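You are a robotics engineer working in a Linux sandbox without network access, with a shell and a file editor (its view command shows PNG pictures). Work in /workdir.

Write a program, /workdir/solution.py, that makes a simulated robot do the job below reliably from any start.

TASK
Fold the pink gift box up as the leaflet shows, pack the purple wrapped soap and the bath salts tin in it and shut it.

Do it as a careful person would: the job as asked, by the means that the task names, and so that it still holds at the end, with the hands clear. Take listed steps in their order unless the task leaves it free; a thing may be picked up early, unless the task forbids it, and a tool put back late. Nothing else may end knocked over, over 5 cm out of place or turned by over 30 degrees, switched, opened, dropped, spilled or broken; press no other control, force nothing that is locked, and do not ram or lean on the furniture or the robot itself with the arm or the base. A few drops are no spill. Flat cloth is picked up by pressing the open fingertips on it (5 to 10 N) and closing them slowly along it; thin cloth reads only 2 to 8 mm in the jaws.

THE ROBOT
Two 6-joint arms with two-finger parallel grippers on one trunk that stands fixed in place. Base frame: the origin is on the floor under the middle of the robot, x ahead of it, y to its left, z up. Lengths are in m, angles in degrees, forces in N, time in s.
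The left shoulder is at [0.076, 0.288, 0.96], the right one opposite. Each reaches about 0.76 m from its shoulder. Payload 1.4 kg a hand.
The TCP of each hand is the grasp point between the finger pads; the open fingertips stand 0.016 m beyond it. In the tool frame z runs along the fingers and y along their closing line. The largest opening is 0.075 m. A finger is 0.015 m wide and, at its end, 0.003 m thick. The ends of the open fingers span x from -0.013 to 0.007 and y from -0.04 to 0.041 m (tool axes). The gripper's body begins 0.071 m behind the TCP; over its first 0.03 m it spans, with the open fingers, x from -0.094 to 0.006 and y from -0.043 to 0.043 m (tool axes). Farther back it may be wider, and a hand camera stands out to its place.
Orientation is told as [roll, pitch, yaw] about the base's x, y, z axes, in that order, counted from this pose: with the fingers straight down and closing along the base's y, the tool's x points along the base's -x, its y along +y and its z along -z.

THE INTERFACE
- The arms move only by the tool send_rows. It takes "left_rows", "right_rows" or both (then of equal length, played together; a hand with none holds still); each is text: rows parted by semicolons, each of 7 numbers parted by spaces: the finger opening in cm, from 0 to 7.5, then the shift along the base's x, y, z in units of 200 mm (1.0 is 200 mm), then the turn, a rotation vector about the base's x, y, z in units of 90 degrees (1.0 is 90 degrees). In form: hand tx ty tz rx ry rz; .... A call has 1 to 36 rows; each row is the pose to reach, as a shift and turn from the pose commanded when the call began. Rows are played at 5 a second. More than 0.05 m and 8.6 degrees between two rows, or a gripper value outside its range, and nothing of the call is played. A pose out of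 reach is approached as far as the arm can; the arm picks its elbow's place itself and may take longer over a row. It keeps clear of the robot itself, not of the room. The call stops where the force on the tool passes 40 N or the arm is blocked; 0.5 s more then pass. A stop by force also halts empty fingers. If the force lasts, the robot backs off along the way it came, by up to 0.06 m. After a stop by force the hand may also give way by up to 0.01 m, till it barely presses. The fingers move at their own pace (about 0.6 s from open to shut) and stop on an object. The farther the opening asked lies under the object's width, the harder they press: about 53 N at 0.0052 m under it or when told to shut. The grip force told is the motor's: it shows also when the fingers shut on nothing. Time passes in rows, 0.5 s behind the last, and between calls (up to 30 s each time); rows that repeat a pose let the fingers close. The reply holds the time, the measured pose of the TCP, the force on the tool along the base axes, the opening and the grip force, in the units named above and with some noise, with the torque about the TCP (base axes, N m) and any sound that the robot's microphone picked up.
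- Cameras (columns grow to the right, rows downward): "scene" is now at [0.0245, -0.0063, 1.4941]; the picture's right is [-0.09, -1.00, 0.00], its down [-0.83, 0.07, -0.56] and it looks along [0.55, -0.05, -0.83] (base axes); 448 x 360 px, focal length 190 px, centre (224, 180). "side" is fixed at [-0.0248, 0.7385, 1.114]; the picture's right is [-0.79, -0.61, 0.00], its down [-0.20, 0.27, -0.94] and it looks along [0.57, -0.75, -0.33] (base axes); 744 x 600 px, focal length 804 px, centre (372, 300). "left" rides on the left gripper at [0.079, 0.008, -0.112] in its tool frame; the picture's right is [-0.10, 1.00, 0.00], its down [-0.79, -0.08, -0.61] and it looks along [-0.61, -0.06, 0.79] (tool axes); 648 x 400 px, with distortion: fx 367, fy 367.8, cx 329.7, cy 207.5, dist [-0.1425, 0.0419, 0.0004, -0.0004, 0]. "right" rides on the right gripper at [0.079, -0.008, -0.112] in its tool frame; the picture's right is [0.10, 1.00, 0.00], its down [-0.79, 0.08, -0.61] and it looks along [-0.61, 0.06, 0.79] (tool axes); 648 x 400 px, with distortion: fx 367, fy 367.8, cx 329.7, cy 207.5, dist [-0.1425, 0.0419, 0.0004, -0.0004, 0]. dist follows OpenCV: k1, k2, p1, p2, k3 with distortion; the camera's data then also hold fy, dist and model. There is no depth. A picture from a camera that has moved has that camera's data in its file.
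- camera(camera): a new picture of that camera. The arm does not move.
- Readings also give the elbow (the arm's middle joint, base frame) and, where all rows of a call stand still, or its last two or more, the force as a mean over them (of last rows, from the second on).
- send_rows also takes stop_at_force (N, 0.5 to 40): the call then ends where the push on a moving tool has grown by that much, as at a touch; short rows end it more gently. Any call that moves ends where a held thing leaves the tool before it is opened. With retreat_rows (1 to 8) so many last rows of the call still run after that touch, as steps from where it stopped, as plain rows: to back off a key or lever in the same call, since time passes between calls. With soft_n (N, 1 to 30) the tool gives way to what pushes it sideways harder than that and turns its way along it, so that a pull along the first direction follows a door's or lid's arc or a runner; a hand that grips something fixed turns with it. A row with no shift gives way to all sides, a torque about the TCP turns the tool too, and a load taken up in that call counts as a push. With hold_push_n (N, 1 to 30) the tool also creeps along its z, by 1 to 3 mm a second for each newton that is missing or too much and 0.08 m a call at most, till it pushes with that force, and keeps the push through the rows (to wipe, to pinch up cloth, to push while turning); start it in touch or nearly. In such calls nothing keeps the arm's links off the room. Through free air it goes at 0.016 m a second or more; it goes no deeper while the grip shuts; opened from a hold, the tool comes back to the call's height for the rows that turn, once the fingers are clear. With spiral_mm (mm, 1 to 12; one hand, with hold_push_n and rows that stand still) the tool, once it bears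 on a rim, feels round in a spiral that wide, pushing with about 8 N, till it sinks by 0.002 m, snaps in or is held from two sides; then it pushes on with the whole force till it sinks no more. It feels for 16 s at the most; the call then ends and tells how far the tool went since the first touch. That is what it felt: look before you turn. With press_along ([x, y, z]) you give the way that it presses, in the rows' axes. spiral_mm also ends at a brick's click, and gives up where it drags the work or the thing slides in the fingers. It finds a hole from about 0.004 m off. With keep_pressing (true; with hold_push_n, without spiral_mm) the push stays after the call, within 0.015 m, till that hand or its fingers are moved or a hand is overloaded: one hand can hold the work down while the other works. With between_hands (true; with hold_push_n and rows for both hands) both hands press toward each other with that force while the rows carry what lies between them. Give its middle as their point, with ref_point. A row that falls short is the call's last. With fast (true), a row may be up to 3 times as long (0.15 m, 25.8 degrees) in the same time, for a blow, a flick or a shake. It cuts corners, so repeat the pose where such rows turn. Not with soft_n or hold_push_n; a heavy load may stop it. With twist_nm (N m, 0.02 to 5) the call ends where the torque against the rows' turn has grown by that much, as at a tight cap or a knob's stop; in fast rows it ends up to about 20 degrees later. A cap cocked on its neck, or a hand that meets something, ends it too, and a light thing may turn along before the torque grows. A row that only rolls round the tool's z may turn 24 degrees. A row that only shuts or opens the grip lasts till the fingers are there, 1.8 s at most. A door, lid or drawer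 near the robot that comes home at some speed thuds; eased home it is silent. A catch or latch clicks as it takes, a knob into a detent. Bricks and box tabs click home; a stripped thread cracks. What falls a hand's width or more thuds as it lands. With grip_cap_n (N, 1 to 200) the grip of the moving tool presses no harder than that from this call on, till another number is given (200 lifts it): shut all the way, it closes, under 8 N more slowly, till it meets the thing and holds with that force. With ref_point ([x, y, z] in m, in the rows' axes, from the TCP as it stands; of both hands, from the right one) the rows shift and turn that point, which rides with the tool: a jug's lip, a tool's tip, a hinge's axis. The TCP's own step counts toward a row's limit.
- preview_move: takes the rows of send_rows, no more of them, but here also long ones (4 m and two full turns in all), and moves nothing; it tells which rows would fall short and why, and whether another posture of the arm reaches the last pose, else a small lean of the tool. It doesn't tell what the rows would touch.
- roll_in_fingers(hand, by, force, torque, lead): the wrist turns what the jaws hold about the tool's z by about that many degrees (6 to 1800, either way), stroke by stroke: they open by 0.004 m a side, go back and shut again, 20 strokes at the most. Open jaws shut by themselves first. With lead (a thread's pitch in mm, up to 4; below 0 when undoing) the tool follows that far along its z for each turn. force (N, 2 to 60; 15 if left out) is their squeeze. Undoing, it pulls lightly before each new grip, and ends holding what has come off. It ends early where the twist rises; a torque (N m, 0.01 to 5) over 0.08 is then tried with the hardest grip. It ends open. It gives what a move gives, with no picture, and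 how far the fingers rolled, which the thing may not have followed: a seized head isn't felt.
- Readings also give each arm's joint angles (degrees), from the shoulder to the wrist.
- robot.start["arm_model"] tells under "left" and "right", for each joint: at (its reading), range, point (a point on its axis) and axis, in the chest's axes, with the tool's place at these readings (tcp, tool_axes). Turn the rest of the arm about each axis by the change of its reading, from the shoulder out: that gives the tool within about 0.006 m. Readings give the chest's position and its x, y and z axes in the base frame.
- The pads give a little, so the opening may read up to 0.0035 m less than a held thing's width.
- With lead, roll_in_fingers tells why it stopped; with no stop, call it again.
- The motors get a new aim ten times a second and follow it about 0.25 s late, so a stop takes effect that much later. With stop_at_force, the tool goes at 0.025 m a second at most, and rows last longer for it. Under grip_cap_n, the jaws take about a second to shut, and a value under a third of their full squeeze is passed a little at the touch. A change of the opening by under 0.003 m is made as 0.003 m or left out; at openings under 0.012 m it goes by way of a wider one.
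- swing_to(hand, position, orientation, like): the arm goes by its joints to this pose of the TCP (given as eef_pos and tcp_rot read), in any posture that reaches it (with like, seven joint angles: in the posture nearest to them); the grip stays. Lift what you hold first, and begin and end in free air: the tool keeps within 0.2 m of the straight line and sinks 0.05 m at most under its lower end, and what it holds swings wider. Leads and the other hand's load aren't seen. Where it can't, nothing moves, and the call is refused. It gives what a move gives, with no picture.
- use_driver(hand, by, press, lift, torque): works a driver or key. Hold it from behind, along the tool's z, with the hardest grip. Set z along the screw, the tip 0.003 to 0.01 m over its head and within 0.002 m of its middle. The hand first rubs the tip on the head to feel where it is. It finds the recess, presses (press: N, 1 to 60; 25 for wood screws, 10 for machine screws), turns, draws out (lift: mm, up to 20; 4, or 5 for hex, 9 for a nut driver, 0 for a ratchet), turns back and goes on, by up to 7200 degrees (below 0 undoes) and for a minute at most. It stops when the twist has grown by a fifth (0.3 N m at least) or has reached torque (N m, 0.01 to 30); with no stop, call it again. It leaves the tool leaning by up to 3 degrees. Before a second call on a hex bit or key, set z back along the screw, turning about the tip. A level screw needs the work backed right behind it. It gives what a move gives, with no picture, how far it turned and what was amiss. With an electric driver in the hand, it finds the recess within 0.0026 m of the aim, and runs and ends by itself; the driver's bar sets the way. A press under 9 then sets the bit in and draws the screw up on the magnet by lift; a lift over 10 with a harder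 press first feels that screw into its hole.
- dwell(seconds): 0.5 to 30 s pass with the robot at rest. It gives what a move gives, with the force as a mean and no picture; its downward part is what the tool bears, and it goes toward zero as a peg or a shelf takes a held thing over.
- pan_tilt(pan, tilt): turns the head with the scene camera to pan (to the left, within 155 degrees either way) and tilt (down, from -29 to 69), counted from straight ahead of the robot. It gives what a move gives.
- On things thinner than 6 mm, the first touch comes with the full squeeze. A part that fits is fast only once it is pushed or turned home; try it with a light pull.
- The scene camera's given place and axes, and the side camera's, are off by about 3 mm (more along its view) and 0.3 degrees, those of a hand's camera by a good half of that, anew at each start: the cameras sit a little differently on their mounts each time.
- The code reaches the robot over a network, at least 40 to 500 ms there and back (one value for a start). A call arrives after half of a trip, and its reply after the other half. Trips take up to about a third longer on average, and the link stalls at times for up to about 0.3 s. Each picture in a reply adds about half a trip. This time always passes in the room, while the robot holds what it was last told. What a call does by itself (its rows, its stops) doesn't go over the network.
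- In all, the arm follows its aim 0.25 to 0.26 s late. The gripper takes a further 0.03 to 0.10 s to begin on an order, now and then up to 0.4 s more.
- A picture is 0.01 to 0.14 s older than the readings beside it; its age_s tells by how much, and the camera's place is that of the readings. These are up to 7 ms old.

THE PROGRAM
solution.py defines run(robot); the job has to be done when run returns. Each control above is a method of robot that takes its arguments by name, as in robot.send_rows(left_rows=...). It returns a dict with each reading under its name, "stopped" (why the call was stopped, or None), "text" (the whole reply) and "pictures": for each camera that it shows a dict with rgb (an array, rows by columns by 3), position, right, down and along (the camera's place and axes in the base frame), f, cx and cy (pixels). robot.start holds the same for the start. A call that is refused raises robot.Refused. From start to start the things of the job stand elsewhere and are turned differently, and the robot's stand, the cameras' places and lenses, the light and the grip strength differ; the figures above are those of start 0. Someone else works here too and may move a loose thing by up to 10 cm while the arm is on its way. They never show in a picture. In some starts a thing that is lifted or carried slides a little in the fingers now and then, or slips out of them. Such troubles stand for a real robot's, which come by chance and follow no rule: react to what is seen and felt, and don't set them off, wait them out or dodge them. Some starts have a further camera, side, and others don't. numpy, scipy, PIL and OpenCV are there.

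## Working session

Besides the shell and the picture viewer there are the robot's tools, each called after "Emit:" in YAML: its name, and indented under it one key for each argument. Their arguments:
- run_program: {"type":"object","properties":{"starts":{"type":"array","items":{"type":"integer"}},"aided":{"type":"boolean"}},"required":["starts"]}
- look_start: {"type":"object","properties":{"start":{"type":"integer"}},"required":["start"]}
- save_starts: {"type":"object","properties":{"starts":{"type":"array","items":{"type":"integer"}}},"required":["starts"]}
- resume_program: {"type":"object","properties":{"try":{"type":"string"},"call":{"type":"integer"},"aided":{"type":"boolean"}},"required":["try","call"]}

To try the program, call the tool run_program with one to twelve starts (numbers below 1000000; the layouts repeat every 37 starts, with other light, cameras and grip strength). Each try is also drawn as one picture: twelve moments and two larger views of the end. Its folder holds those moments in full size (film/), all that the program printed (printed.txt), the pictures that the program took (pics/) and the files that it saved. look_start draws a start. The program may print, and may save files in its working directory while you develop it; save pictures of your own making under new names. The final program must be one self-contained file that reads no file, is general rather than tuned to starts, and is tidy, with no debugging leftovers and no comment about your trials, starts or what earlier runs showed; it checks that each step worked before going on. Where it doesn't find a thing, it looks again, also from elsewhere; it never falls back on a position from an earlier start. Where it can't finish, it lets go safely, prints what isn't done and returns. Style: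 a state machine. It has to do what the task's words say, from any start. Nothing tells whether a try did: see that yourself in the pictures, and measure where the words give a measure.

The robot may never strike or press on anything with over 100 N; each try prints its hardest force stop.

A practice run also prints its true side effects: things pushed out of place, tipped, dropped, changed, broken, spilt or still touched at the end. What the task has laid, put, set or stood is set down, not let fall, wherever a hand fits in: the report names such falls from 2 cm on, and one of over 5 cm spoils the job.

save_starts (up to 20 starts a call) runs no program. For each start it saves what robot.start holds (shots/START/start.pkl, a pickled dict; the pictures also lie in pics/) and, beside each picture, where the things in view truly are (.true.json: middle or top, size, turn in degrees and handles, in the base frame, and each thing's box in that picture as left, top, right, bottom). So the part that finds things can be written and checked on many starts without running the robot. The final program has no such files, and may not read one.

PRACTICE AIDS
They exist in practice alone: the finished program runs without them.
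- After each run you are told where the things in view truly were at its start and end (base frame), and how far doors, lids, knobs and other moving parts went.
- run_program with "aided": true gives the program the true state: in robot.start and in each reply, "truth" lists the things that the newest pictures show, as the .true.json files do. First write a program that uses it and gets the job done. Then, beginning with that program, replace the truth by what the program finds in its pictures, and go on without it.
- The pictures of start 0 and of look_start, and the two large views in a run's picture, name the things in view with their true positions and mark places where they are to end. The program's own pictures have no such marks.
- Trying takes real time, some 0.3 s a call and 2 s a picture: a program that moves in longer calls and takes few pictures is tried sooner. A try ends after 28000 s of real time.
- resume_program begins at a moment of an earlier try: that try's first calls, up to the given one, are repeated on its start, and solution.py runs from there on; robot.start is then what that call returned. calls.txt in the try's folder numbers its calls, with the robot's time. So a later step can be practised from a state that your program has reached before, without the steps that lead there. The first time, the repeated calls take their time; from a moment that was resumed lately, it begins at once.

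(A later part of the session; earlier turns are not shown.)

Emit:
run_program:
  starts: [18,23,25,2,36,44,57,61,45,70,40,48]
  aided: true

```text
start 18: the program ran to its end; ended at 1809 s after 529 calls; force stops 0; side effects: none; picture: runs/106_start18/film.png
truly, at the start (base frame, m): pink gift box middle [0.357, 0.158, 0.721], turned -160.0 degrees; purple wrapped soap middle [0.452, -0.259, 0.734], turned -82.0 degrees; pink gift box inside top [0.358, 0.156, 0.723], turned -160.0 degrees; bath salts tin middle [0.367, -0.265, 0.734], turned -86.0 degrees; black soap tray middle [0.409, -0.262, 0.724], turned -86.0 degrees; pink gift box right lid wing middle [0.334, -0.056, 0.721], turned to 0.0 degrees (shut 90.0, open 0.0); pink gift box lid flap middle [0.453, -0.102, 0.721], turned to 0.0 degrees (shut 90.0, open 0.0); pink gift box right side middle [0.257, 0.121, 0.721], turned to 0.0 degrees (shut 90.0, open 0.0); pink gift box right front ear middle [0.223, 0.212, 0.721], turned to -0.0 degrees (shut 90.0, open 0.0); pink gift box front wall middle [0.324, 0.249, 0.721], turned to -0.0 degrees (shut 90.0, open 0.0); pink gift box lid middle [0.423, -0.02, 0.721], turned to 0.0 degrees (shut 90.0, open 0.0); pink gift box right back ear middle [0.291, 0.03, 0.721], turned to 0.0 degrees (shut 90.0, open 0.0); pink gift box back wall middle [0.391, 0.067, 0.721], turned to -0.0 degrees (shut 90.0, open 0.0); pink gift box wall top middle [0.314, 0.276, 0.721], turned to -0.0 degrees (shut 90.0, open 0.0); pink gift box inner wall middle [0.304, 0.303, 0.721], turned to -0.0 degrees (shut 90.0, open 0.0); pink gift box left side middle [0.458, 0.195, 0.721], turned to -0.0 degrees (shut 90.0, open 0.0)
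truly, at the end (base frame, m): pink gift box middle [0.482, 0.115, 0.743], turned 64.0 degrees; purple wrapped soap middle [0.452, -0.259, 0.734], turned -82.0 degrees; pink gift box inside top [0.48, 0.116, 0.744], turned 64.0 degrees; bath salts tin middle [0.367, -0.265, 0.734], turned -86.0 degrees; pink gift box right lid wing middle [0.362, 0.279, 0.769], turned to 0.1 degrees (shut 90.0, open 0.0); pink gift box lid flap middle [0.252, 0.226, 0.805], turned to 0.1 degrees (shut 90.0, open 0.0); pink gift box lid middle [0.323, 0.191, 0.767], turned to 5.6 degrees (shut 90.0, open 0.0); black soap tray middle [0.409, -0.262, 0.724], turned -86.0 degrees; pink gift box right back ear middle [0.44, 0.195, 0.747], turned to 90.1 degrees (shut 90.0, open 0.0); pink gift box left lid wing middle [0.295, 0.122, 0.786], turned to 96.1 degrees (shut 90.0, open 0.0); pink gift box back wall middle [0.399, 0.155, 0.73], turned to 37.5 degrees (shut 90.0, open 0.0); pink gift box right side middle [0.511, 0.192, 0.768], turned to 88.8 degrees (shut 90.0, open 0.0); pink gift box left back ear middle [0.392, 0.099, 0.746], turned to 86.4 degrees (shut 90.0, open 0.0); pink gift box right front ear middle [0.556, 0.137, 0.789], turned to 89.6 degrees (shut 90.0, open 0.0); pink gift box wall top middle [0.526, 0.093, 0.813], turned to 75.7 degrees (shut 90.0, open 0.0); pink gift box inner wall middle [0.53, 0.092, 0.789], turned to 103.3 degrees (shut 90.0, open 0.0)
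truly, parts that move: pink gift box right lid wing turns from 90 (shut) to 0 (open) degrees: 0 at the start, 0 to 0.2 on the way, 0.1 at the end; pink gift box lid flap turns from 90 (shut) to 0 (open) degrees: 0 at the start, 0 to 0.1 on the way, 0.1 at the end; pink gift box right side turns from 90 (shut) to 0 (open) degrees: 0 at the start, 0 to 136.4 on the way, 88.8 at the end; pink gift box right front ear turns from 90 (shut) to 0 (open) degrees: -0 at the start, -3.7 to 110.8 on the way, 89.6 at the end; pink gift box front wall turns from 90 (shut) to 0 (open) degrees: -0 at the start, -0 to 90.5 on the way, 89.6 at the end; pink gift box lid turns from 90 (shut) to 0 (open) degrees: 0 at the start, -0.2 to 5.6 on the way, 5.6 at the end; pink gift box right back ear turns from 90 (shut) to 0 (open) degrees: 0 at the start, -3.7 to 156 on the way, 90.1 at the end; pink gift box back wall turns from 90 (shut) to 0 (open) degrees: -0 at the start, -3.8 to 90.5 on the way, 37.5 at the end
Setback: the box is lost
Setback: the box is lost
Setback: the box is lost
Setback: the box is lost
Setback: the box is lost
Setback: the box is lost
Setback: the box is lost
Setback: the box is lost
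Not done: fold the right wing and all that follows.

start 23: the program ran to its end; ended at 2185 s after 662 calls; force stops 0; side effects: none; picture: runs/106_start23/film.png
truly, at the start (base frame, m): pink gift box middle [0.449, 0.321, 0.721], turned -9.0 degrees; purple wrapped soap middle [0.482, -0.08, 0.734], turned -59.0 degrees; pink gift box inside top [0.45, 0.323, 0.723], turned -9.0 degrees; bath salts tin middle [0.405, -0.119, 0.734], turned -63.0 degrees; pink gift box left side middle [0.343, 0.338, 0.721], turned to -0.0 degrees (shut 90.0, open 0.0); pink gift box left front ear middle [0.328, 0.242, 0.721], turned to -0.0 degrees (shut 90.0, open 0.0); pink gift box left back ear middle [0.359, 0.433, 0.721], turned to 0.0 degrees (shut 90.0, open 0.0); pink gift box front wall middle [0.434, 0.225, 0.721], turned to -0.0 degrees (shut 90.0, open 0.0); pink gift box wall top middle [0.429, 0.196, 0.721], turned to -0.0 degrees (shut 90.0, open 0.0); pink gift box inner wall middle [0.425, 0.168, 0.721], turned to -0.0 degrees (shut 90.0, open 0.0); pink gift box back wall middle [0.464, 0.417, 0.721], turned to -0.0 degrees (shut 90.0, open 0.0); pink gift box left lid wing middle [0.384, 0.526, 0.721], turned to 0.0 degrees (shut 90.0, open 0.0); pink gift box right side middle [0.555, 0.304, 0.721], turned to -0.0 degrees (shut 90.0, open 0.0); pink gift box right front ear middle [0.54, 0.208, 0.721], turned to -0.0 degrees (shut 90.0, open 0.0); pink gift box lid middle [0.479, 0.508, 0.721], turned to 0.0 degrees (shut 90.0, open 0.0); pink gift box right back ear middle [0.57, 0.4, 0.721], turned to 0.0 degrees (shut 90.0, open 0.0)
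truly, at the end (base frame, m): pink gift box middle [0.329, 0.073, 0.721], turned -1.0 degrees; purple wrapped soap middle [0.356, 0.079, 0.733], turned -92.0 degrees; pink gift box inside top [0.329, 0.075, 0.723], turned -1.0 degrees; bath salts tin middle [0.291, 0.077, 0.733], turned -105.0 degrees; pink gift box back wall middle [0.331, 0.146, 0.747], turned to 87.6 degrees (shut 90.0, open 0.0); pink gift box left back ear middle [0.277, 0.143, 0.747], turned to 89.6 degrees (shut 90.0, open 0.0); pink gift box right back ear middle [0.384, 0.14, 0.747], turned to 90.3 degrees (shut 90.0, open 0.0); pink gift box lid middle [0.329, 0.081, 0.773], turned to 91.7 degrees (shut 90.0, open 0.0); pink gift box left lid wing middle [0.255, 0.079, 0.754], turned to 98.8 degrees (shut 90.0, open 0.0); black soap tray middle [0.444, -0.099, 0.724], turned -63.0 degrees; pink gift box left side middle [0.247, 0.075, 0.747], turned to 89.4 degrees (shut 90.0, open 0.0); pink gift box right lid wing middle [0.404, 0.075, 0.754], turned to 96.4 degrees (shut 90.0, open 0.0); pink gift box right side middle [0.411, 0.071, 0.747], turned to 89.4 degrees (shut 90.0, open 0.0)
truly, parts that move: pink gift box left side turns from 90 (shut) to 0 (open) degrees: -0 at the start, -0 to 138.7 on the way, 89.4 at the end; pink gift box left front ear turns from 90 (shut) to 0 (open) degrees: -0 at the start, -8.5 to 112 on the way, 89.6 at the end; pink gift box left back ear turns from 90 (shut) to 0 (open) degrees: 0 at the start, -8.5 to 150.9 on the way, 89.6 at the end; pink gift box front wall turns from 90 (shut) to 0 (open) degrees: -0 at the start, -0.1 to 90.5 on the way, 89.5 at the end; pink gift box wall top turns from 90 (shut) to 0 (open) degrees: -0 at the start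, -0 to 95 on the way, 82.7 at the end; pink gift box inner wall turns from 90 (shut) to 0 (open) degrees: -0 at the start, -0 to 108.7 on the way, 96.5 at the end; pink gift box back wall turns from 90 (shut) to 0 (open) degrees: -0 at the start, -0.9 to 90.5 on the way, 87.6 at the end; pink gift box left lid wing turns from 90 (shut) to 0 (open) degrees: 0 at the start, 0 to 165.8 on the way, 98.8 at the end
Setback: stopped in row 6 (right hand): the held thing left the tool
The box is folded, packed and shut.

start 25: the program ran to its end; ended at 1870 s after 571 calls; force stops 0; side effects: none; picture: runs/106_start25/film.png
truly, at the start (base frame, m): pink gift box middle [0.482, 0.136, 0.721], turned 141.0 degrees; purple wrapped soap middle [0.539, -0.239, 0.734], turned -79.0 degrees; pink gift box inside top [0.481, 0.135, 0.723], turned 141.0 degrees; bath salts tin middle [0.454, -0.25, 0.734], turned -83.0 degrees; pink gift box right back ear middle [0.338, 0.128, 0.721], turned to 0.0 degrees (shut 90.0, open 0.0); pink gift box right lid wing middle [0.286, 0.048, 0.721], turned to 0.0 degrees (shut 90.0, open 0.0); pink gift box back wall middle [0.42, 0.061, 0.721], turned to -0.0 degrees (shut 90.0, open 0.0); pink gift box right side middle [0.399, 0.204, 0.721], turned to -0.0 degrees (shut 90.0, open 0.0); pink gift box lid middle [0.362, -0.011, 0.721], turned to -0.0 degrees (shut 90.0, open 0.0); pink gift box lid flap middle [0.307, -0.079, 0.721], turned to 0.0 degrees (shut 90.0, open 0.0); pink gift box right front ear middle [0.46, 0.279, 0.721], turned to -0.0 degrees (shut 90.0, open 0.0); pink gift box left back ear middle [0.504, -0.006, 0.721], turned to 0.0 degrees (shut 90.0, open 0.0); pink gift box left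 lid wing middle [0.435, -0.074, 0.721], turned to 0.0 degrees (shut 90.0, open 0.0); pink gift box front wall middle [0.543, 0.212, 0.721], turned to -0.0 degrees (shut 90.0, open 0.0); pink gift box left side middle [0.565, 0.069, 0.721], turned to -0.0 degrees (shut 90.0, open 0.0); pink gift box wall top middle [0.561, 0.234, 0.721], turned to -0.0 degrees (shut 90.0, open 0.0)
truly, at the end (base frame, m): pink gift box middle [0.403, 0.038, 0.721], turned 164.0 degrees; purple wrapped soap middle [0.375, 0.04, 0.733], turned 76.0 degrees; pink gift box inside top [0.402, 0.037, 0.723], turned 164.0 degrees; bath salts tin middle [0.439, 0.021, 0.733], turned -118.0 degrees; black soap tray middle [0.497, -0.245, 0.724], turned -83.0 degrees; pink gift box right front ear middle [0.371, 0.118, 0.747], turned to 89.6 degrees (shut 90.0, open 0.0); pink gift box wall top middle [0.421, 0.104, 0.773], turned to 87.5 degrees (shut 90.0, open 0.0); pink gift box front wall middle [0.422, 0.107, 0.747], turned to 89.4 degrees (shut 90.0, open 0.0); pink gift box inner wall middle [0.42, 0.1, 0.748], turned to 91.7 degrees (shut 90.0, open 0.0); pink gift box lid flap middle [0.419, 0.096, 0.751], turned to 87.0 degrees (shut 90.0, open 0.0); pink gift box right side middle [0.324, 0.061, 0.747], turned to 89.5 degrees (shut 90.0, open 0.0); pink gift box right lid wing middle [0.328, 0.055, 0.753], turned to 90.4 degrees (shut 90.0, open 0.0); pink gift box left front ear middle [0.472, 0.09, 0.747], turned to 89.6 degrees (shut 90.0, open 0.0); pink gift box lid middle [0.401, 0.031, 0.772], turned to 92.8 degrees (shut 90.0, open 0.0); pink gift box back wall middle [0.383, -0.032, 0.747], turned to 87.6 degrees (shut 90.0, open 0.0)
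truly, parts that move: pink gift box right back ear turns from 90 (shut) to 0 (open) degrees: 0 at the start, -4.3 to 155.1 on the way, 89.8 at the end; pink gift box right lid wing turns from 90 (shut) to 0 (open) degrees: 0 at the start, 0 to 152 on the way, 90.4 at the end; pink gift box back wall turns from 90 (shut) to 0 (open) degrees: -0 at the start, -0.8 to 90.5 on the way, 87.6 at the end; pink gift box right side turns from 90 (shut) to 0 (open) degrees: -0 at the start, -0 to 136.7 on the way, 89.5 at the end; pink gift box lid turns from 90 (shut) to 0 (open) degrees: -0 at the start, -0.2 to 92.8 on the way, 92.8 at the end; pink gift box lid flap turns from 90 (shut) to 0 (open) degrees: 0 at the start, 0 to 122.2 on the way, 87 at the end; pink gift box right front ear turns from 90 (shut) to 0 (open) degrees: -0 at the start, -4.3 to 111.6 on the way, 89.6 at the end; pink gift box left back ear turns from 90 (shut) to 0 (open) degrees: 0 at the start, 0 to 156.3 on the way, 89.6 at the end
The box is folded, packed and shut.

start 2: the program ran to its end; ended at 2073 s after 641 calls; force stops 0; side effects: none; picture: runs/106_start2/film.png
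truly, at the start (base frame, m): pink gift box middle [0.426, 0.262, 0.721], turned -176.0 degrees; purple wrapped soap middle [0.491, -0.143, 0.734], turned -78.0 degrees; pink gift box inside top [0.426, 0.261, 0.723], turned -176.0 degrees; bath salts tin middle [0.406, -0.155, 0.734], turned -82.0 degrees; pink gift box right back ear middle [0.326, 0.159, 0.721], turned to 0.0 degrees (shut 90.0, open 0.0); pink gift box right side middle [0.319, 0.256, 0.721], turned to -0.0 degrees (shut 90.0, open 0.0); pink gift box right lid wing middle [0.342, 0.064, 0.721], turned to 0.0 degrees (shut 90.0, open 0.0); pink gift box back wall middle [0.432, 0.165, 0.721], turned to -0.0 degrees (shut 90.0, open 0.0); pink gift box right front ear middle [0.313, 0.353, 0.721], turned to -0.0 degrees (shut 90.0, open 0.0); pink gift box lid middle [0.438, 0.073, 0.721], turned to 0.0 degrees (shut 90.0, open 0.0); pink gift box front wall middle [0.42, 0.359, 0.721], turned to -0.0 degrees (shut 90.0, open 0.0); pink gift box wall top middle [0.418, 0.388, 0.721], turned to -0.0 degrees (shut 90.0, open 0.0); pink gift box lid flap middle [0.444, -0.014, 0.721], turned to 0.0 degrees (shut 90.0, open 0.0); pink gift box left back ear middle [0.539, 0.173, 0.721], turned to 0.0 degrees (shut 90.0, open 0.0); pink gift box inner wall middle [0.416, 0.417, 0.721], turned to -0.0 degrees (shut 90.0, open 0.0); pink gift box left side middle [0.533, 0.269, 0.721], turned to -0.0 degrees (shut 90.0, open 0.0)
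truly, at the end (base frame, m): pink gift box middle [0.33, 0.11, 0.721], turned 170.0 degrees; purple wrapped soap middle [0.299, 0.109, 0.733], turned 80.0 degrees; pink gift box inside top [0.33, 0.108, 0.723], turned 170.0 degrees; bath salts tin middle [0.366, 0.097, 0.733], turned -94.0 degrees; pink gift box wall top middle [0.341, 0.177, 0.773], turned to 85.0 degrees (shut 90.0, open 0.0); pink gift box right front ear middle [0.29, 0.186, 0.747], turned to 89.6 degrees (shut 90.0, open 0.0); pink gift box front wall middle [0.342, 0.18, 0.747], turned to 89.5 degrees (shut 90.0, open 0.0); pink gift box inner wall middle [0.341, 0.173, 0.748], turned to 94.2 degrees (shut 90.0, open 0.0); pink gift box lid flap middle [0.34, 0.169, 0.748], turned to 86.0 degrees (shut 90.0, open 0.0); pink gift box left front ear middle [0.393, 0.168, 0.747], turned to 89.6 degrees (shut 90.0, open 0.0); pink gift box right side middle [0.249, 0.123, 0.747], turned to 89.7 degrees (shut 90.0, open 0.0); pink gift box right lid wing middle [0.255, 0.118, 0.751], turned to 94.9 degrees (shut 90.0, open 0.0); pink gift box lid middle [0.329, 0.103, 0.771], turned to 93.8 degrees (shut 90.0, open 0.0); black soap tray middle [0.449, -0.149, 0.724], turned -82.0 degrees; pink gift box left lid wing middle [0.402, 0.093, 0.752], turned to 98.6 degrees (shut 90.0, open 0.0); pink gift box left side middle [0.41, 0.096, 0.747], turned to 89.7 degrees (shut 90.0, open 0.0)
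truly, parts that move: pink gift box right back ear turns from 90 (shut) to 0 (open) degrees: 0 at the start, -2.4 to 155.3 on the way, 89.6 at the end; pink gift box right side turns from 90 (shut) to 0 (open) degrees: -0 at the start, -0 to 135.6 on the way, 89.7 at the end; pink gift box right lid wing turns from 90 (shut) to 0 (open) degrees: 0 at the start, 0 to 160.1 on the way, 94.9 at the end; pink gift box back wall turns from 90 (shut) to 0 (open) degrees: -0 at the start, -0.9 to 90.5 on the way, 87.8 at the end; pink gift box right front ear turns from 90 (shut) to 0 (open) degrees: -0 at the start, -2.4 to 111.1 on the way, 89.6 at the end; pink gift box lid turns from 90 (shut) to 0 (open) degrees: 0 at the start, -0.5 to 93.9 on the way, 93.8 at the end; pink gift box front wall turns from 90 (shut) to 0 (open) degrees: -0 at the start, -1.6 to 90.5 on the way, 89.5 at the end; pink gift box wall top turns from 90 (shut) to 0 (open) degrees: -0 at the start, -0.3 to 92.8 on the way, 85 at the end
Setback: stopped in row 5 (right hand): the held thing left the tool
Setback: stopped in row 11 (right hand): the held thing left the tool
The box is folded, packed and shut.

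start 36: the program ran to its end; ended at 2026 s after 633 calls; force stops 0; side effects: none; picture: runs/106_start36/film.png
truly, at the start (base frame, m): pink gift box middle [0.491, 0.209, 0.721], turned -17.0 degrees; purple wrapped soap middle [0.482, -0.224, 0.734], turned -100.0 degrees; pink gift box inside top [0.492, 0.211, 0.723], turned -17.0 degrees; bath salts tin middle [0.399, -0.203, 0.734], turned -104.0 degrees; pink gift box left front ear middle [0.36, 0.148, 0.721], turned to -0.0 degrees (shut 90.0, open 0.0); pink gift box left side middle [0.389, 0.241, 0.721], turned to -0.0 degrees (shut 90.0, open 0.0); pink gift box front wall middle [0.462, 0.116, 0.721], turned to -0.0 degrees (shut 90.0, open 0.0); pink gift box wall top middle [0.454, 0.089, 0.721], turned to -0.0 degrees (shut 90.0, open 0.0); pink gift box inner wall middle [0.446, 0.062, 0.721], turned to -0.0 degrees (shut 90.0, open 0.0); pink gift box left back ear middle [0.417, 0.333, 0.721], turned to 0.0 degrees (shut 90.0, open 0.0); pink gift box back wall middle [0.52, 0.302, 0.721], turned to -0.0 degrees (shut 90.0, open 0.0); pink gift box right front ear middle [0.565, 0.085, 0.721], turned to -0.0 degrees (shut 90.0, open 0.0); pink gift box right side middle [0.594, 0.178, 0.721], turned to -0.0 degrees (shut 90.0, open 0.0); pink gift box right back ear middle [0.622, 0.27, 0.721], turned to 0.0 degrees (shut 90.0, open 0.0); pink gift box left lid wing middle [0.456, 0.422, 0.721], turned to 0.0 degrees (shut 90.0, open 0.0); pink gift box lid middle [0.547, 0.39, 0.721], turned to 0.0 degrees (shut 90.0, open 0.0)
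truly, at the end (base frame, m): pink gift box middle [0.416, 0.088, 0.721], turned 155.0 degrees; purple wrapped soap middle [0.388, 0.095, 0.733], turned -114.0 degrees; pink gift box inside top [0.415, 0.086, 0.723], turned 155.0 degrees; bath salts tin middle [0.446, 0.067, 0.733], turned 91.0 degrees; black soap tray middle [0.44, -0.214, 0.724], turned -104.0 degrees; pink gift box right front ear middle [0.397, 0.172, 0.747], turned to 89.6 degrees (shut 90.0, open 0.0); pink gift box wall top middle [0.445, 0.15, 0.773], turned to 83.6 degrees (shut 90.0, open 0.0); pink gift box right side middle [0.342, 0.122, 0.747], turned to 89.7 degrees (shut 90.0, open 0.0); pink gift box right lid wing middle [0.344, 0.117, 0.752], turned to 88.6 degrees (shut 90.0, open 0.0); pink gift box front wall middle [0.446, 0.153, 0.747], turned to 89.5 degrees (shut 90.0, open 0.0); pink gift box inner wall middle [0.443, 0.146, 0.748], turned to 95.6 degrees (shut 90.0, open 0.0); pink gift box lid flap middle [0.441, 0.142, 0.75], turned to 86.6 degrees (shut 90.0, open 0.0); pink gift box lid middle [0.413, 0.081, 0.772], turned to 93.2 degrees (shut 90.0, open 0.0); pink gift box left front ear middle [0.492, 0.128, 0.747], turned to 89.6 degrees (shut 90.0, open 0.0); pink gift box right back ear middle [0.339, 0.048, 0.747], turned to 90.3 degrees (shut 90.0, open 0.0)
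truly, parts that move: pink gift box left front ear turns from 90 (shut) to 0 (open) degrees: -0 at the start, -3.4 to 111.2 on the way, 89.6 at the end; pink gift box left side turns from 90 (shut) to 0 (open) degrees: -0 at the start, -0 to 136.2 on the way, 89.7 at the end; pink gift box front wall turns from 90 (shut) to 0 (open) degrees: -0 at the start, -1.1 to 90.5 on the way, 89.5 at the end; pink gift box wall top turns from 90 (shut) to 0 (open) degrees: -0 at the start, -0 to 96.6 on the way, 83.6 at the end; pink gift box inner wall turns from 90 (shut) to 0 (open) degrees: -0 at the start, -0 to 107.9 on the way, 95.6 at the end; pink gift box left back ear turns from 90 (shut) to 0 (open) degrees: 0 at the start, -3.3 to 156.2 on the way, 90.3 at the end; pink gift box back wall turns from 90 (shut) to 0 (open) degrees: -0 at the start, -1.9 to 90.6 on the way, 87.7 at the end; pink gift box right front ear turns from 90 (shut) to 0 (open) degrees: -0 at the start, -5 to 111.8 on the way, 89.6 at the end
Setback: the flap does not go in
The box is folded, packed and shut.

start 44: the program ran to its end; ended at 2000 s after 624 calls; force stops 0; side effects: none; picture: runs/106_start44/film.png
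truly, at the start (base frame, m): pink gift box middle [0.501, 0.246, 0.721], turned 33.0 degrees; purple wrapped soap middle [0.582, -0.192, 0.734], turned -67.0 degrees; pink gift box inside top [0.5, 0.248, 0.723], turned 33.0 degrees; bath salts tin middle [0.501, -0.22, 0.734], turned -71.0 degrees; pink gift box left back ear middle [0.359, 0.27, 0.721], turned to 0.0 degrees (shut 90.0, open 0.0); pink gift box left side middle [0.411, 0.188, 0.721], turned to 0.0 degrees (shut 90.0, open 0.0); pink gift box left lid wing middle [0.316, 0.356, 0.721], turned to 0.0 degrees (shut 90.0, open 0.0); pink gift box back wall middle [0.449, 0.328, 0.721], turned to -0.0 degrees (shut 90.0, open 0.0); pink gift box lid middle [0.399, 0.405, 0.721], turned to -0.0 degrees (shut 90.0, open 0.0); pink gift box left front ear middle [0.464, 0.106, 0.721], turned to -0.0 degrees (shut 90.0, open 0.0); pink gift box front wall middle [0.554, 0.164, 0.721], turned to -0.0 degrees (shut 90.0, open 0.0); pink gift box lid flap middle [0.352, 0.479, 0.721], turned to 0.0 degrees (shut 90.0, open 0.0); pink gift box wall top middle [0.569, 0.14, 0.721], turned to -0.0 degrees (shut 90.0, open 0.0); pink gift box right back ear middle [0.539, 0.385, 0.721], turned to 0.0 degrees (shut 90.0, open 0.0); pink gift box right lid wing middle [0.478, 0.46, 0.721], turned to 0.0 degrees (shut 90.0, open 0.0); pink gift box right side middle [0.591, 0.304, 0.721], turned to -0.0 degrees (shut 90.0, open 0.0)
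truly, at the end (base frame, m): pink gift box middle [0.443, 0.008, 0.721], turned 155.0 degrees; purple wrapped soap middle [0.465, -0.001, 0.733], turned -115.0 degrees; pink gift box inside top [0.442, 0.006, 0.723], turned 155.0 degrees; bath salts tin middle [0.409, 0.016, 0.733], turned -150.0 degrees; black soap tray middle [0.541, -0.206, 0.724], turned -71.0 degrees; pink gift box right front ear middle [0.424, 0.092, 0.747], turned to 89.6 degrees (shut 90.0, open 0.0); pink gift box back wall middle [0.412, -0.058, 0.747], turned to 87.7 degrees (shut 90.0, open 0.0); pink gift box left back ear middle [0.463, -0.076, 0.747], turned to 90.7 degrees (shut 90.0, open 0.0); pink gift box wall top middle [0.472, 0.07, 0.773], turned to 81.6 degrees (shut 90.0, open 0.0); pink gift box right side middle [0.369, 0.042, 0.747], turned to 89.7 degrees (shut 90.0, open 0.0); pink gift box right back ear middle [0.366, -0.031, 0.747], turned to 90.6 degrees (shut 90.0, open 0.0); pink gift box front wall middle [0.473, 0.073, 0.747], turned to 89.5 degrees (shut 90.0, open 0.0); pink gift box right lid wing middle [0.374, 0.035, 0.752], turned to 97.9 degrees (shut 90.0, open 0.0); pink gift box inner wall middle [0.47, 0.067, 0.748], turned to 97.6 degrees (shut 90.0, open 0.0); pink gift box lid flap middle [0.468, 0.063, 0.748], turned to 86.2 degrees (shut 90.0, open 0.0)
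truly, parts that move: pink gift box left back ear turns from 90 (shut) to 0 (open) degrees: 0 at the start, -1 to 155 on the way, 90.7 at the end; pink gift box left side turns from 90 (shut) to 0 (open) degrees: 0 at the start, 0 to 132.2 on the way, 89.7 at the end; pink gift box left lid wing turns from 90 (shut) to 0 (open) degrees: 0 at the start, 0 to 160.9 on the way, 96 at the end; pink gift box back wall turns from 90 (shut) to 0 (open) degrees: -0 at the start, -0.9 to 90.6 on the way, 87.7 at the end; pink gift box lid turns from 90 (shut) to 0 (open) degrees: -0 at the start, -0.5 to 93.6 on the way, 93.6 at the end; pink gift box left front ear turns from 90 (shut) to 0 (open) degrees: -0 at the start, -1 to 111.4 on the way, 89.6 at the end; pink gift box front wall turns from 90 (shut) to 0 (open) degrees: -0 at the start, -0.6 to 90.5 on the way, 89.5 at the end; pink gift box lid flap turns from 90 (shut) to 0 (open) degrees: 0 at the start, 0 to 118.9 on the way, 86.2 at the end
The box is folded, packed and shut.

start 57: the program ran to its end; ended at 1814 s after 561 calls; force stops 1, the hardest at 40 N; side effects: none; picture: runs/106_start57/film.png
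truly, at the start (base frame, m): pink gift box middle [0.552, 0.21, 0.721], turned 143.0 degrees; purple wrapped soap middle [0.643, -0.156, 0.734], turned -78.0 degrees; pink gift box inside top [0.551, 0.208, 0.723], turned 143.0 degrees; bath salts tin middle [0.558, -0.168, 0.734], turned -82.0 degrees; pink gift box right side middle [0.466, 0.274, 0.721], turned to -0.0 degrees (shut 90.0, open 0.0); pink gift box right front ear middle [0.525, 0.352, 0.721], turned to -0.0 degrees (shut 90.0, open 0.0); pink gift box right back ear middle [0.408, 0.197, 0.721], turned to 0.0 degrees (shut 90.0, open 0.0)
truly, at the end (base frame, m): pink gift box middle [0.586, 0.093, 0.721], turned 32.0 degrees; purple wrapped soap middle [0.643, -0.156, 0.734], turned -78.0 degrees; pink gift box inside top [0.585, 0.095, 0.723], turned 32.0 degrees; bath salts tin middle [0.558, -0.168, 0.734], turned -82.0 degrees; pink gift box lid flap middle [0.48, 0.265, 0.868], turned to 54.3 degrees (shut 90.0, open 0.0); pink gift box left lid wing middle [0.443, 0.178, 0.815], turned to 88.4 degrees (shut 90.0, open 0.0); pink gift box lid middle [0.502, 0.228, 0.8], turned to 8.9 degrees (shut 90.0, open 0.0); pink gift box right lid wing middle [0.575, 0.26, 0.815], turned to 86.4 degrees (shut 90.0, open 0.0); pink gift box back wall middle [0.538, 0.172, 0.737], turned to 36.9 degrees (shut 90.0, open 0.0); pink gift box left back ear middle [0.505, 0.122, 0.748], turned to 91.5 degrees (shut 90.0, open 0.0); pink gift box right back ear middle [0.596, 0.179, 0.748], turned to 91.1 degrees (shut 90.0, open 0.0)
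truly, parts that move: pink gift box right side turns from 90 (shut) to 0 (open) degrees: -0 at the start, -0 to 136.9 on the way, 88.7 at the end; pink gift box right front ear turns from 90 (shut) to 0 (open) degrees: -0 at the start, -4.7 to 111.5 on the way, 89.6 at the end; pink gift box right back ear turns from 90 (shut) to 0 (open) degrees: 0 at the start, -4.7 to 155.1 on the way, 91.1 at the end; pink gift box right lid wing turns from 90 (shut) to 0 (open) degrees: 0 at the start, 0 to 146.4 on the way, 86.4 at the end; pink gift box front wall turns from 90 (shut) to 0 (open) degrees: -0 at the start, -0 to 90.5 on the way, 89.7 at the end; pink gift box back wall turns from 90 (shut) to 0 (open) degrees: -0 at the start, -0.9 to 90.6 on the way, 36.9 at the end; pink gift box wall top turns from 90 (shut) to 0 (open) degrees: -0 at the start, -0 to 97 on the way, 75.1 at the end; pink gift box inner wall turns from 90 (shut) to 0 (open) degrees: 0 at the start, 0 to 110.9 on the way, 103.9 at the end
Setback: stopped in row 1 (left hand): the force on the tool passed its limit at 40 N (the readings are from after the stop)
Setback: the box is lost
Setback: the box is lost
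Setback: the fingers have caught on something
Setback: no way to pack the bath salts tin
Setback: no way to pack the bath salts tin
Setback: no way to pack the bath salts tin
Setback: no way to pack the bath salts tin
Setback: no way to pack the bath salts tin
Setback: no way to pack the bath salts tin
Setback: no way to pack the bath salts tin
Not done: pack the bath salts tin and all that follows.

start 61: the program ran to its end; ended at 24 s after 18 calls; force stops 0; side effects: none; picture: runs/106_start61/film.png
truly, at the start (base frame, m): pink gift box middle [0.419, 0.22, 0.721], turned 165.0 degrees; purple wrapped soap middle [0.459, -0.16, 0.734], turned -92.0 degrees; pink gift box inside top [0.419, 0.219, 0.723], turned 165.0 degrees; bath salts tin middle [0.374, -0.151, 0.734], turned -96.0 degrees; pink gift box right side middle [0.316, 0.247, 0.721], turned to -0.0 degrees (shut 90.0, open 0.0); pink gift box right back ear middle [0.291, 0.154, 0.721], turned to 0.0 degrees (shut 90.0, open 0.0); pink gift box right front ear middle [0.34, 0.342, 0.721], turned to -0.0 degrees (shut 90.0, open 0.0); pink gift box back wall middle [0.395, 0.126, 0.721], turned to -0.0 degrees (shut 90.0, open 0.0); pink gift box front wall middle [0.444, 0.315, 0.721], turned to -0.0 degrees (shut 90.0, open 0.0); pink gift box wall top middle [0.451, 0.343, 0.721], turned to -0.0 degrees (shut 90.0, open 0.0); pink gift box right lid wing middle [0.278, 0.059, 0.721], turned to 0.0 degrees (shut 90.0, open 0.0); pink gift box lid middle [0.372, 0.037, 0.721], turned to 0.0 degrees (shut 90.0, open 0.0); pink gift box inner wall middle [0.458, 0.37, 0.721], turned to 0.0 degrees (shut 90.0, open 0.0); pink gift box left side middle [0.523, 0.193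, 0.721], turned to -0.0 degrees (shut 90.0, open 0.0); pink gift box left back ear middle [0.499, 0.1, 0.721], turned to 0.0 degrees (shut 90.0, open 0.0); pink gift box left front ear middle [0.547, 0.288, 0.721], turned to -0.0 degrees (shut 90.0, open 0.0)
truly, at the end (base frame, m): pink gift box middle [0.419, 0.22, 0.721], turned 165.0 degrees; purple wrapped soap middle [0.459, -0.16, 0.734], turned -92.0 degrees; pink gift box inside top [0.419, 0.219, 0.723], turned 165.0 degrees; bath salts tin middle [0.374, -0.151, 0.734], turned -96.0 degrees; pink gift box right front ear middle [0.34, 0.342, 0.721], turned to -0.0 degrees (shut 90.0, open 0.0); pink gift box inner wall middle [0.458, 0.37, 0.721], turned to 0.0 degrees (shut 90.0, open 0.0); pink gift box wall top middle [0.451, 0.343, 0.721], turned to -0.0 degrees (shut 90.0, open 0.0); pink gift box right side middle [0.316, 0.247, 0.721], turned to -0.0 degrees (shut 90.0, open 0.0); pink gift box front wall middle [0.444, 0.315, 0.721], turned to -0.0 degrees (shut 90.0, open 0.0); pink gift box right back ear middle [0.291, 0.154, 0.721], turned to 0.0 degrees (shut 90.0, open 0.0); pink gift box left front ear middle [0.547, 0.288, 0.721], turned to -0.0 degrees (shut 90.0, open 0.0); black soap tray middle [0.416, -0.156, 0.724], turned -96.0 degrees; pink gift box back wall middle [0.395, 0.126, 0.721], turned to -0.0 degrees (shut 90.0, open 0.0); pink gift box left side middle [0.523, 0.193, 0.721], turned to -0.0 degrees (shut 90.0, open 0.0); pink gift box right lid wing middle [0.278, 0.059, 0.721], turned to 0.0 degrees (shut 90.0, open 0.0); pink gift box left back ear middle [0.499, 0.1, 0.721], turned to 0.0 degrees (shut 90.0, open 0.0)
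truly, parts that move: pink gift box right side turns from 90 (shut) to 0 (open) degrees: -0 at the start, -0 to -0 on the way, -0 at the end; pink gift box right back ear turns from 90 (shut) to 0 (open) degrees: 0 at the start, 0 to 0 on the way, 0 at the end; pink gift box right front ear turns from 90 (shut) to 0 (open) degrees: -0 at the start, -0 to -0 on the way, -0 at the end; pink gift box back wall turns from 90 (shut) to 0 (open) degrees: -0 at the start, -0 to -0 on the way, -0 at the end; pink gift box front wall turns from 90 (shut) to 0 (open) degrees: -0 at the start, -0 to -0 on the way, -0 at the end; pink gift box wall top turns from 90 (shut) to 0 (open) degrees: -0 at the start, -0 to -0 on the way, -0 at the end; pink gift box right lid wing turns from 90 (shut) to 0 (open) degrees: 0 at the start, 0 to 0 on the way, 0 at the end; pink gift box lid turns from 90 (shut) to 0 (open) degrees: 0 at the start, 0 to 0 on the way, 0 at the end
Setback: the table, the leaflet, the tray or the box is not to be seen
Setback: the table, the leaflet, the tray or the box is not to be seen
Setback: the table, the leaflet, the tray or the box is not to be seen
Setback: the table, the leaflet, the tray or the box is not to be seen
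Setback: the table, the leaflet, the tray or the box is not to be seen
Setback: the table, the leaflet, the tray or the box is not to be seen
Setback: the table, the leaflet, the tray or the box is not to be seen
Setback: the table, the leaflet, the tray or the box is not to be seen
Not done: finding the box and all that follows.

start 45: the program ran to its end; ended at 2657 s after 934 calls; force stops 0; side effects: wj goods tray was pushed out of place; picture: runs/106_start45/film.png
truly, at the start (base frame, m): pink gift box middle [0.332, 0.26, 0.721], turned 175.0 degrees; purple wrapped soap middle [0.441, -0.163, 0.734], turned -92.0 degrees; pink gift box inside top [0.331, 0.258, 0.723], turned 175.0 degrees; bath salts tin middle [0.356, -0.154, 0.734], turned -96.0 degrees; pink gift box front wall middle [0.341, 0.357, 0.721], turned to -0.0 degrees (shut 90.0, open 0.0); pink gift box right side middle [0.225, 0.27, 0.721], turned to -0.0 degrees (shut 90.0, open 0.0); pink gift box wall top middle [0.343, 0.385, 0.721], turned to -0.0 degrees (shut 90.0, open 0.0); pink gift box back wall middle [0.323, 0.163, 0.721], turned to -0.0 degrees (shut 90.0, open 0.0); pink gift box left side middle [0.438, 0.25, 0.721], turned to -0.0 degrees (shut 90.0, open 0.0); pink gift box right front ear middle [0.234, 0.367, 0.721], turned to -0.0 degrees (shut 90.0, open 0.0); pink gift box inner wall middle [0.346, 0.414, 0.721], turned to -0.0 degrees (shut 90.0, open 0.0); pink gift box left front ear middle [0.447, 0.347, 0.721], turned to -0.0 degrees (shut 90.0, open 0.0); pink gift box right back ear middle [0.216, 0.173, 0.721], turned to 0.0 degrees (shut 90.0, open 0.0); pink gift box left back ear middle [0.429, 0.153, 0.721], turned to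 0.0 degrees (shut 90.0, open 0.0); pink gift box lid middle [0.314, 0.071, 0.721], turned to 0.0 degrees (shut 90.0, open 0.0); pink gift box right lid wing middle [0.218, 0.077, 0.721], turned to 0.0 degrees (shut 90.0, open 0.0)
truly, at the end (base frame, m): pink gift box middle [0.567, -0.161, 0.721], turned 28.0 degrees; purple wrapped soap middle [0.534, -0.164, 0.733], turned -61.0 degrees; pink gift box inside top [0.567, -0.159, 0.723], turned 28.0 degrees; bath salts tin middle [0.599, -0.136, 0.733], turned -6.0 degrees; black soap tray middle [0.384, -0.226, 0.724], turned -120.0 degrees; pink gift box left lid wing middle [0.47, -0.136, 0.824], turned to 98.5 degrees (shut 90.0, open 0.0); pink gift box left side middle [0.496, -0.199, 0.747], turned to 91.3 degrees (shut 90.0, open 0.0); pink gift box left front ear middle [0.554, -0.245, 0.746], turned to 89.6 degrees (shut 90.0, open 0.0); pink gift box lid flap middle [0.541, -0.111, 0.905], turned to 30.3 degrees (shut 90.0, open 0.0); pink gift box wall top middle [0.6, -0.221, 0.773], turned to 80.3 degrees (shut 90.0, open 0.0); pink gift box left back ear middle [0.49, -0.126, 0.746], turned to 93.4 degrees (shut 90.0, open 0.0); pink gift box front wall middle [0.601, -0.224, 0.747], turned to 89.5 degrees (shut 90.0, open 0.0); pink gift box inner wall middle [0.598, -0.218, 0.748], turned to 98.8 degrees (shut 90.0, open 0.0); pink gift box lid middle [0.527, -0.084, 0.826], turned to 52.7 degrees (shut 90.0, open 0.0)
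truly, parts that move: pink gift box front wall turns from 90 (shut) to 0 (open) degrees: -0 at the start, -0.1 to 90.5 on the way, 89.5 at the end; pink gift box right side turns from 90 (shut) to 0 (open) degrees: -0 at the start, -0 to 137.4 on the way, 88.8 at the end; pink gift box wall top turns from 90 (shut) to 0 (open) degrees: -0 at the start, -0.1 to 94.2 on the way, 80.3 at the end; pink gift box back wall turns from 90 (shut) to 0 (open) degrees: -0 at the start, -0.5 to 90.5 on the way, 51.6 at the end; pink gift box left side turns from 90 (shut) to 0 (open) degrees: -0 at the start, -0 to 133.6 on the way, 91.3 at the end; pink gift box right front ear turns from 90 (shut) to 0 (open) degrees: -0 at the start, -5.9 to 111.6 on the way, 89.6 at the end; pink gift box inner wall turns from 90 (shut) to 0 (open) degrees: -0 at the start, -0.1 to 111 on the way, 98.8 at the end; pink gift box left front ear turns from 90 (shut) to 0 (open) degrees: -0 at the start, -0 to 111.4 on the way, 89.6 at the end
Setback: the flap does not go in
Setback: the flap does not go in
Setback: the flap does not go in
Setback: the flap does not go in
Setback: no way to shut the lid
Setback: no way to shut the lid
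Setback: no way to shut the lid
Setback: no way to shut the lid
Setback: no way to shut the lid
Setback: no way to shut the lid
Setback: no way to shut the lid
Not done: shut the lid and all that follows.

start 70: the program ran to its end; ended at 2192 s after 610 calls; force stops 0; side effects: none; picture: runs/106_start70/film.png
truly, at the start (base frame, m): pink gift box middle [0.528, 0.173, 0.721], turned -173.0 degrees; purple wrapped soap middle [0.586, -0.211, 0.734], turned -89.0 degrees; pink gift box inside top [0.529, 0.171, 0.723], turned -173.0 degrees; bath salts tin middle [0.5, -0.207, 0.734], turned -93.0 degrees; pink gift box right side middle [0.422, 0.159, 0.721], turned to -0.0 degrees (shut 90.0, open 0.0); pink gift box right front ear middle [0.41, 0.256, 0.721], turned to -0.0 degrees (shut 90.0, open 0.0); pink gift box right back ear middle [0.435, 0.063, 0.721], turned to 0.0 degrees (shut 90.0, open 0.0); pink gift box front wall middle [0.516, 0.269, 0.721], turned to -0.0 degrees (shut 90.0, open 0.0); pink gift box wall top middle [0.513, 0.298, 0.721], turned to -0.0 degrees (shut 90.0, open 0.0); pink gift box inner wall middle [0.509, 0.326, 0.721], turned to -0.0 degrees (shut 90.0, open 0.0); pink gift box back wall middle [0.541, 0.076, 0.721], turned to -0.0 degrees (shut 90.0, open 0.0); pink gift box right lid wing middle [0.457, -0.03, 0.721], turned to 0.0 degrees (shut 90.0, open 0.0); pink gift box left side middle [0.635, 0.186, 0.721], turned to -0.0 degrees (shut 90.0, open 0.0); pink gift box lid middle [0.552, -0.015, 0.721], turned to 0.0 degrees (shut 90.0, open 0.0); pink gift box left front ear middle [0.622, 0.283, 0.721], turned to -0.0 degrees (shut 90.0, open 0.0); pink gift box left back ear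 middle [0.647, 0.09, 0.721], turned to 0.0 degrees (shut 90.0, open 0.0)
truly, at the end (base frame, m): pink gift box middle [0.456, 0.032, 0.721], turned 148.0 degrees; purple wrapped soap middle [0.43, 0.049, 0.733], turned 57.0 degrees; pink gift box inside top [0.455, 0.031, 0.723], turned 148.0 degrees; bath salts tin middle [0.481, 0.012, 0.733], turned 15.0 degrees; black soap tray middle [0.543, -0.209, 0.724], turned -93.0 degrees; pink gift box right front ear middle [0.447, 0.118, 0.747], turned to 89.6 degrees (shut 90.0, open 0.0); pink gift box right side middle [0.386, 0.076, 0.747], turned to 89.5 degrees (shut 90.0, open 0.0); pink gift box right lid wing middle [0.389, 0.069, 0.754], turned to 92.3 degrees (shut 90.0, open 0.0); pink gift box wall top middle [0.492, 0.091, 0.773], turned to 90.0 degrees (shut 90.0, open 0.0); pink gift box front wall middle [0.494, 0.093, 0.747], turned to 89.4 degrees (shut 90.0, open 0.0); pink gift box lid flap middle [0.487, 0.084, 0.753], turned to 87.9 degrees (shut 90.0, open 0.0); pink gift box inner wall middle [0.49, 0.087, 0.747], turned to 89.2 degrees (shut 90.0, open 0.0); pink gift box left back ear middle [0.465, -0.053, 0.747], turned to 90.3 degrees (shut 90.0, open 0.0)
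truly, parts that move: pink gift box right side turns from 90 (shut) to 0 (open) degrees: -0 at the start, -0 to 139.2 on the way, 89.5 at the end; pink gift box right front ear turns from 90 (shut) to 0 (open) degrees: -0 at the start, -9.5 to 111.1 on the way, 89.6 at the end; pink gift box right back ear turns from 90 (shut) to 0 (open) degrees: 0 at the start, -9.5 to 155.3 on the way, 89.6 at the end; pink gift box front wall turns from 90 (shut) to 0 (open) degrees: -0 at the start, -1.3 to 90.5 on the way, 89.4 at the end; pink gift box wall top turns from 90 (shut) to 0 (open) degrees: -0 at the start, -0.1 to 96.7 on the way, 90 at the end; pink gift box inner wall turns from 90 (shut) to 0 (open) degrees: -0 at the start, -0 to 107.6 on the way, 89.2 at the end; pink gift box back wall turns from 90 (shut) to 0 (open) degrees: -0 at the start, -0.5 to 90.5 on the way, 87.6 at the end; pink gift box right lid wing turns from 90 (shut) to 0 (open) degrees: 0 at the start, 0 to 154.4 on the way, 92.3 at the end
Setback: the box is not as it was
The box is folded, packed and shut.

start 40: the program ran to its end; ended at 3096 s after 985 calls; force stops 0; side effects: none; picture: runs/106_start40/film.png
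truly, at the start (base frame, m): pink gift box middle [0.397, 0.243, 0.721], turned -148.0 degrees; purple wrapped soap middle [0.502, -0.154, 0.734], turned -99.0 degrees; pink gift box inside top [0.397, 0.241, 0.723], turned -148.0 degrees; bath salts tin middle [0.418, -0.134, 0.734], turned -103.0 degrees; pink gift box front wall middle [0.345, 0.325, 0.721], turned to -0.0 degrees (shut 90.0, open 0.0); pink gift box wall top middle [0.33, 0.35, 0.721], turned to -0.0 degrees (shut 90.0, open 0.0); pink gift box left side middle [0.487, 0.299, 0.721], turned to -0.0 degrees (shut 90.0, open 0.0); pink gift box left front ear middle [0.436, 0.382, 0.721], turned to -0.0 degrees (shut 90.0, open 0.0); pink gift box inner wall middle [0.315, 0.374, 0.721], turned to 0.0 degrees (shut 90.0, open 0.0); pink gift box right side middle [0.306, 0.186, 0.721], turned to -0.0 degrees (shut 90.0, open 0.0); pink gift box right front ear middle [0.254, 0.268, 0.721], turned to -0.0 degrees (shut 90.0, open 0.0); pink gift box back wall middle [0.448, 0.16, 0.721], turned to -0.0 degrees (shut 90.0, open 0.0); pink gift box left back ear middle [0.539, 0.217, 0.721], turned to 0.0 degrees (shut 90.0, open 0.0); pink gift box right back ear middle [0.357, 0.104, 0.721], turned to 0.0 degrees (shut 90.0, open 0.0); pink gift box lid middle [0.497, 0.082, 0.721], turned to 0.0 degrees (shut 90.0, open 0.0); pink gift box left lid wing middle [0.58, 0.131, 0.721], turned to 0.0 degrees (shut 90.0, open 0.0)
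truly, at the end (base frame, m): pink gift box middle [0.345, 0.393, 0.721], turned 179.0 degrees; purple wrapped soap middle [0.312, 0.393, 0.733], turned -92.0 degrees; pink gift box inside top [0.345, 0.391, 0.723], turned 179.0 degrees; bath salts tin middle [0.381, 0.416, 0.733], turned -94.0 degrees; pink gift box wall top middle [0.346, 0.461, 0.773], turned to 82.1 degrees (shut 90.0, open 0.0); pink gift box right front ear middle [0.293, 0.462, 0.748], turned to 89.6 degrees (shut 90.0, open 0.0); pink gift box right side middle [0.263, 0.394, 0.747], turned to 88.8 degrees (shut 90.0, open 0.0); pink gift box inner wall middle [0.346, 0.458, 0.748], turned to 97.0 degrees (shut 90.0, open 0.0); pink gift box front wall middle [0.346, 0.465, 0.747], turned to 89.5 degrees (shut 90.0, open 0.0); pink gift box right back ear middle [0.29, 0.327, 0.748], turned to 93.3 degrees (shut 90.0, open 0.0); pink gift box left front ear middle [0.398, 0.461, 0.748], turned to 89.6 degrees (shut 90.0, open 0.0); pink gift box left side middle [0.427, 0.392, 0.747], turned to 89.0 degrees (shut 90.0, open 0.0); pink gift box left back ear middle [0.397, 0.326, 0.747], turned to 93.2 degrees (shut 90.0, open 0.0); pink gift box back wall middle [0.344, 0.297, 0.729], turned to 15.8 degrees (shut 90.0, open 0.0); pink gift box right lid wing middle [0.26, 0.222, 0.786], turned to 73.0 degrees (shut 90.0, open 0.0); pink gift box lid middle [0.342, 0.215, 0.769], turned to 14.2 degrees (shut 90.0, open 0.0)
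truly, parts that move: pink gift box front wall turns from 90 (shut) to 0 (open) degrees: -0 at the start, -0 to 90.5 on the way, 89.5 at the end; pink gift box wall top turns from 90 (shut) to 0 (open) degrees: -0 at the start, -0 to 93 on the way, 82.1 at the end; pink gift box left side turns from 90 (shut) to 0 (open) degrees: -0 at the start, -0 to 128 on the way, 89 at the end; pink gift box left front ear turns from 90 (shut) to 0 (open) degrees: -0 at the start, -0 to 118.2 on the way, 89.6 at the end; pink gift box inner wall turns from 90 (shut) to 0 (open) degrees: 0 at the start, 0 to 107.6 on the way, 97 at the end; pink gift box right side turns from 90 (shut) to 0 (open) degrees: -0 at the start, -0 to 136.1 on the way, 88.8 at the end; pink gift box right front ear turns from 90 (shut) to 0 (open) degrees: -0 at the start, -3.2 to 111.9 on the way, 89.6 at the end; pink gift box back wall turns from 90 (shut) to 0 (open) degrees: -0 at the start, -0.5 to 90.7 on the way, 15.8 at the end
Setback: the flap does not go in
Setback: the box is lost
Setback: the box is lost
Setback: the box is not as it was
Setback: the box is lost
Setback: the box is not as it was
Setback: the box is lost
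Setback: the box is lost
Setback: the box is lost
Setback: the box is lost
Setback: the box is lost
Not done: shut the lid and all that follows.

start 48: the program ran to its end; ended at 2651 s after 763 calls; force stops 0; side effects: none; picture: runs/106_start48/film.png
truly, at the start (base frame, m): pink gift box middle [0.421, 0.273, 0.721], turned -4.0 degrees; purple wrapped soap middle [0.547, -0.165, 0.734], turned -109.0 degrees; pink gift box inside top [0.421, 0.275, 0.723], turned -4.0 degrees; bath salts tin middle [0.467, -0.132, 0.734], turned -113.0 degrees; pink gift box left front ear middle [0.308, 0.183, 0.721], turned to -0.0 degrees (shut 90.0, open 0.0); pink gift box front wall middle [0.415, 0.176, 0.721], turned to -0.0 degrees (shut 90.0, open 0.0); pink gift box wall top middle [0.413, 0.147, 0.721], turned to -0.0 degrees (shut 90.0, open 0.0); pink gift box inner wall middle [0.412, 0.119, 0.721], turned to -0.0 degrees (shut 90.0, open 0.0); pink gift box left side middle [0.314, 0.28, 0.721], turned to -0.0 degrees (shut 90.0, open 0.0); pink gift box right front ear middle [0.522, 0.169, 0.721], turned to -0.0 degrees (shut 90.0, open 0.0); pink gift box right side middle [0.528, 0.267, 0.721], turned to -0.0 degrees (shut 90.0, open 0.0); pink gift box left back ear middle [0.32, 0.377, 0.721], turned to 0.0 degrees (shut 90.0, open 0.0); pink gift box back wall middle [0.427, 0.37, 0.721], turned to -0.0 degrees (shut 90.0, open 0.0); pink gift box right back ear middle [0.534, 0.363, 0.721], turned to 0.0 degrees (shut 90.0, open 0.0); pink gift box left lid wing middle [0.337, 0.471, 0.721], turned to 0.0 degrees (shut 90.0, open 0.0); pink gift box lid middle [0.433, 0.462, 0.721], turned to 0.0 degrees (shut 90.0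, open 0.0)
truly, at the end (base frame, m): pink gift box middle [0.416, 0.36, 0.721], turned 176.0 degrees; purple wrapped soap middle [0.381, 0.347, 0.733], turned -92.0 degrees; pink gift box inside top [0.416, 0.358, 0.723], turned 176.0 degrees; bath salts tin middle [0.449, 0.354, 0.733], turned -116.0 degrees; pink gift box right front ear middle [0.368, 0.432, 0.748], turned to 89.6 degrees (shut 90.0, open 0.0); pink gift box wall top middle [0.421, 0.428, 0.773], turned to 82.3 degrees (shut 90.0, open 0.0); pink gift box right side middle [0.334, 0.366, 0.747], turned to 88.8 degrees (shut 90.0, open 0.0); pink gift box right lid wing middle [0.329, 0.251, 0.811], turned to 85.9 degrees (shut 90.0, open 0.0); pink gift box lid flap middle [0.406, 0.233, 0.877], turned to 81.2 degrees (shut 90.0, open 0.0); pink gift box inner wall middle [0.421, 0.424, 0.748], turned to 96.8 degrees (shut 90.0, open 0.0); pink gift box front wall middle [0.421, 0.431, 0.747], turned to 89.5 degrees (shut 90.0, open 0.0); pink gift box right back ear middle [0.357, 0.297, 0.748], turned to 93.2 degrees (shut 90.0, open 0.0); pink gift box left front ear middle [0.473, 0.424, 0.748], turned to 89.6 degrees (shut 90.0, open 0.0); pink gift box lid middle [0.406, 0.227, 0.804], turned to 57.9 degrees (shut 90.0, open 0.0); pink gift box left side middle [0.498, 0.354, 0.747], turned to 88.8 degrees (shut 90.0, open 0.0); pink gift box back wall middle [0.409, 0.264, 0.73], turned to 20.1 degrees (shut 90.0, open 0.0)
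truly, parts that move: pink gift box left front ear turns from 90 (shut) to 0 (open) degrees: -0 at the start, -2.1 to 111.4 on the way, 89.6 at the end; pink gift box front wall turns from 90 (shut) to 0 (open) degrees: -0 at the start, -1.6 to 90.5 on the way, 89.5 at the end; pink gift box wall top turns from 90 (shut) to 0 (open) degrees: -0 at the start, -0.2 to 97.4 on the way, 82.3 at the end; pink gift box inner wall turns from 90 (shut) to 0 (open) degrees: -0 at the start, -0.1 to 107.6 on the way, 96.8 at the end; pink gift box left side turns from 90 (shut) to 0 (open) degrees: -0 at the start, -0 to 135.4 on the way, 88.8 at the end; pink gift box right front ear turns from 90 (shut) to 0 (open) degrees: -0 at the start, -6.6 to 111.1 on the way, 89.6 at the end; pink gift box right side turns from 90 (shut) to 0 (open) degrees: -0 at the start, -0 to 137.7 on the way, 88.8 at the end; pink gift box left back ear turns from 90 (shut) to 0 (open) degrees: 0 at the start, -2.1 to 155.5 on the way, 93.1 at the end
Setback: the box is lost
Setback: the bath salts tin does not go in
Setback: the box is lost
Setback: the box is lost
Setback: the flap does not go in
Setback: the box is lost
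Setback: the table, the leaflet, the tray or the box is not to be seen
Setback: the box is lost
Setback: the table, the leaflet, the tray or the box is not to be seen
Setback: the box is lost
Not done: shut the lid and all that follows.
```

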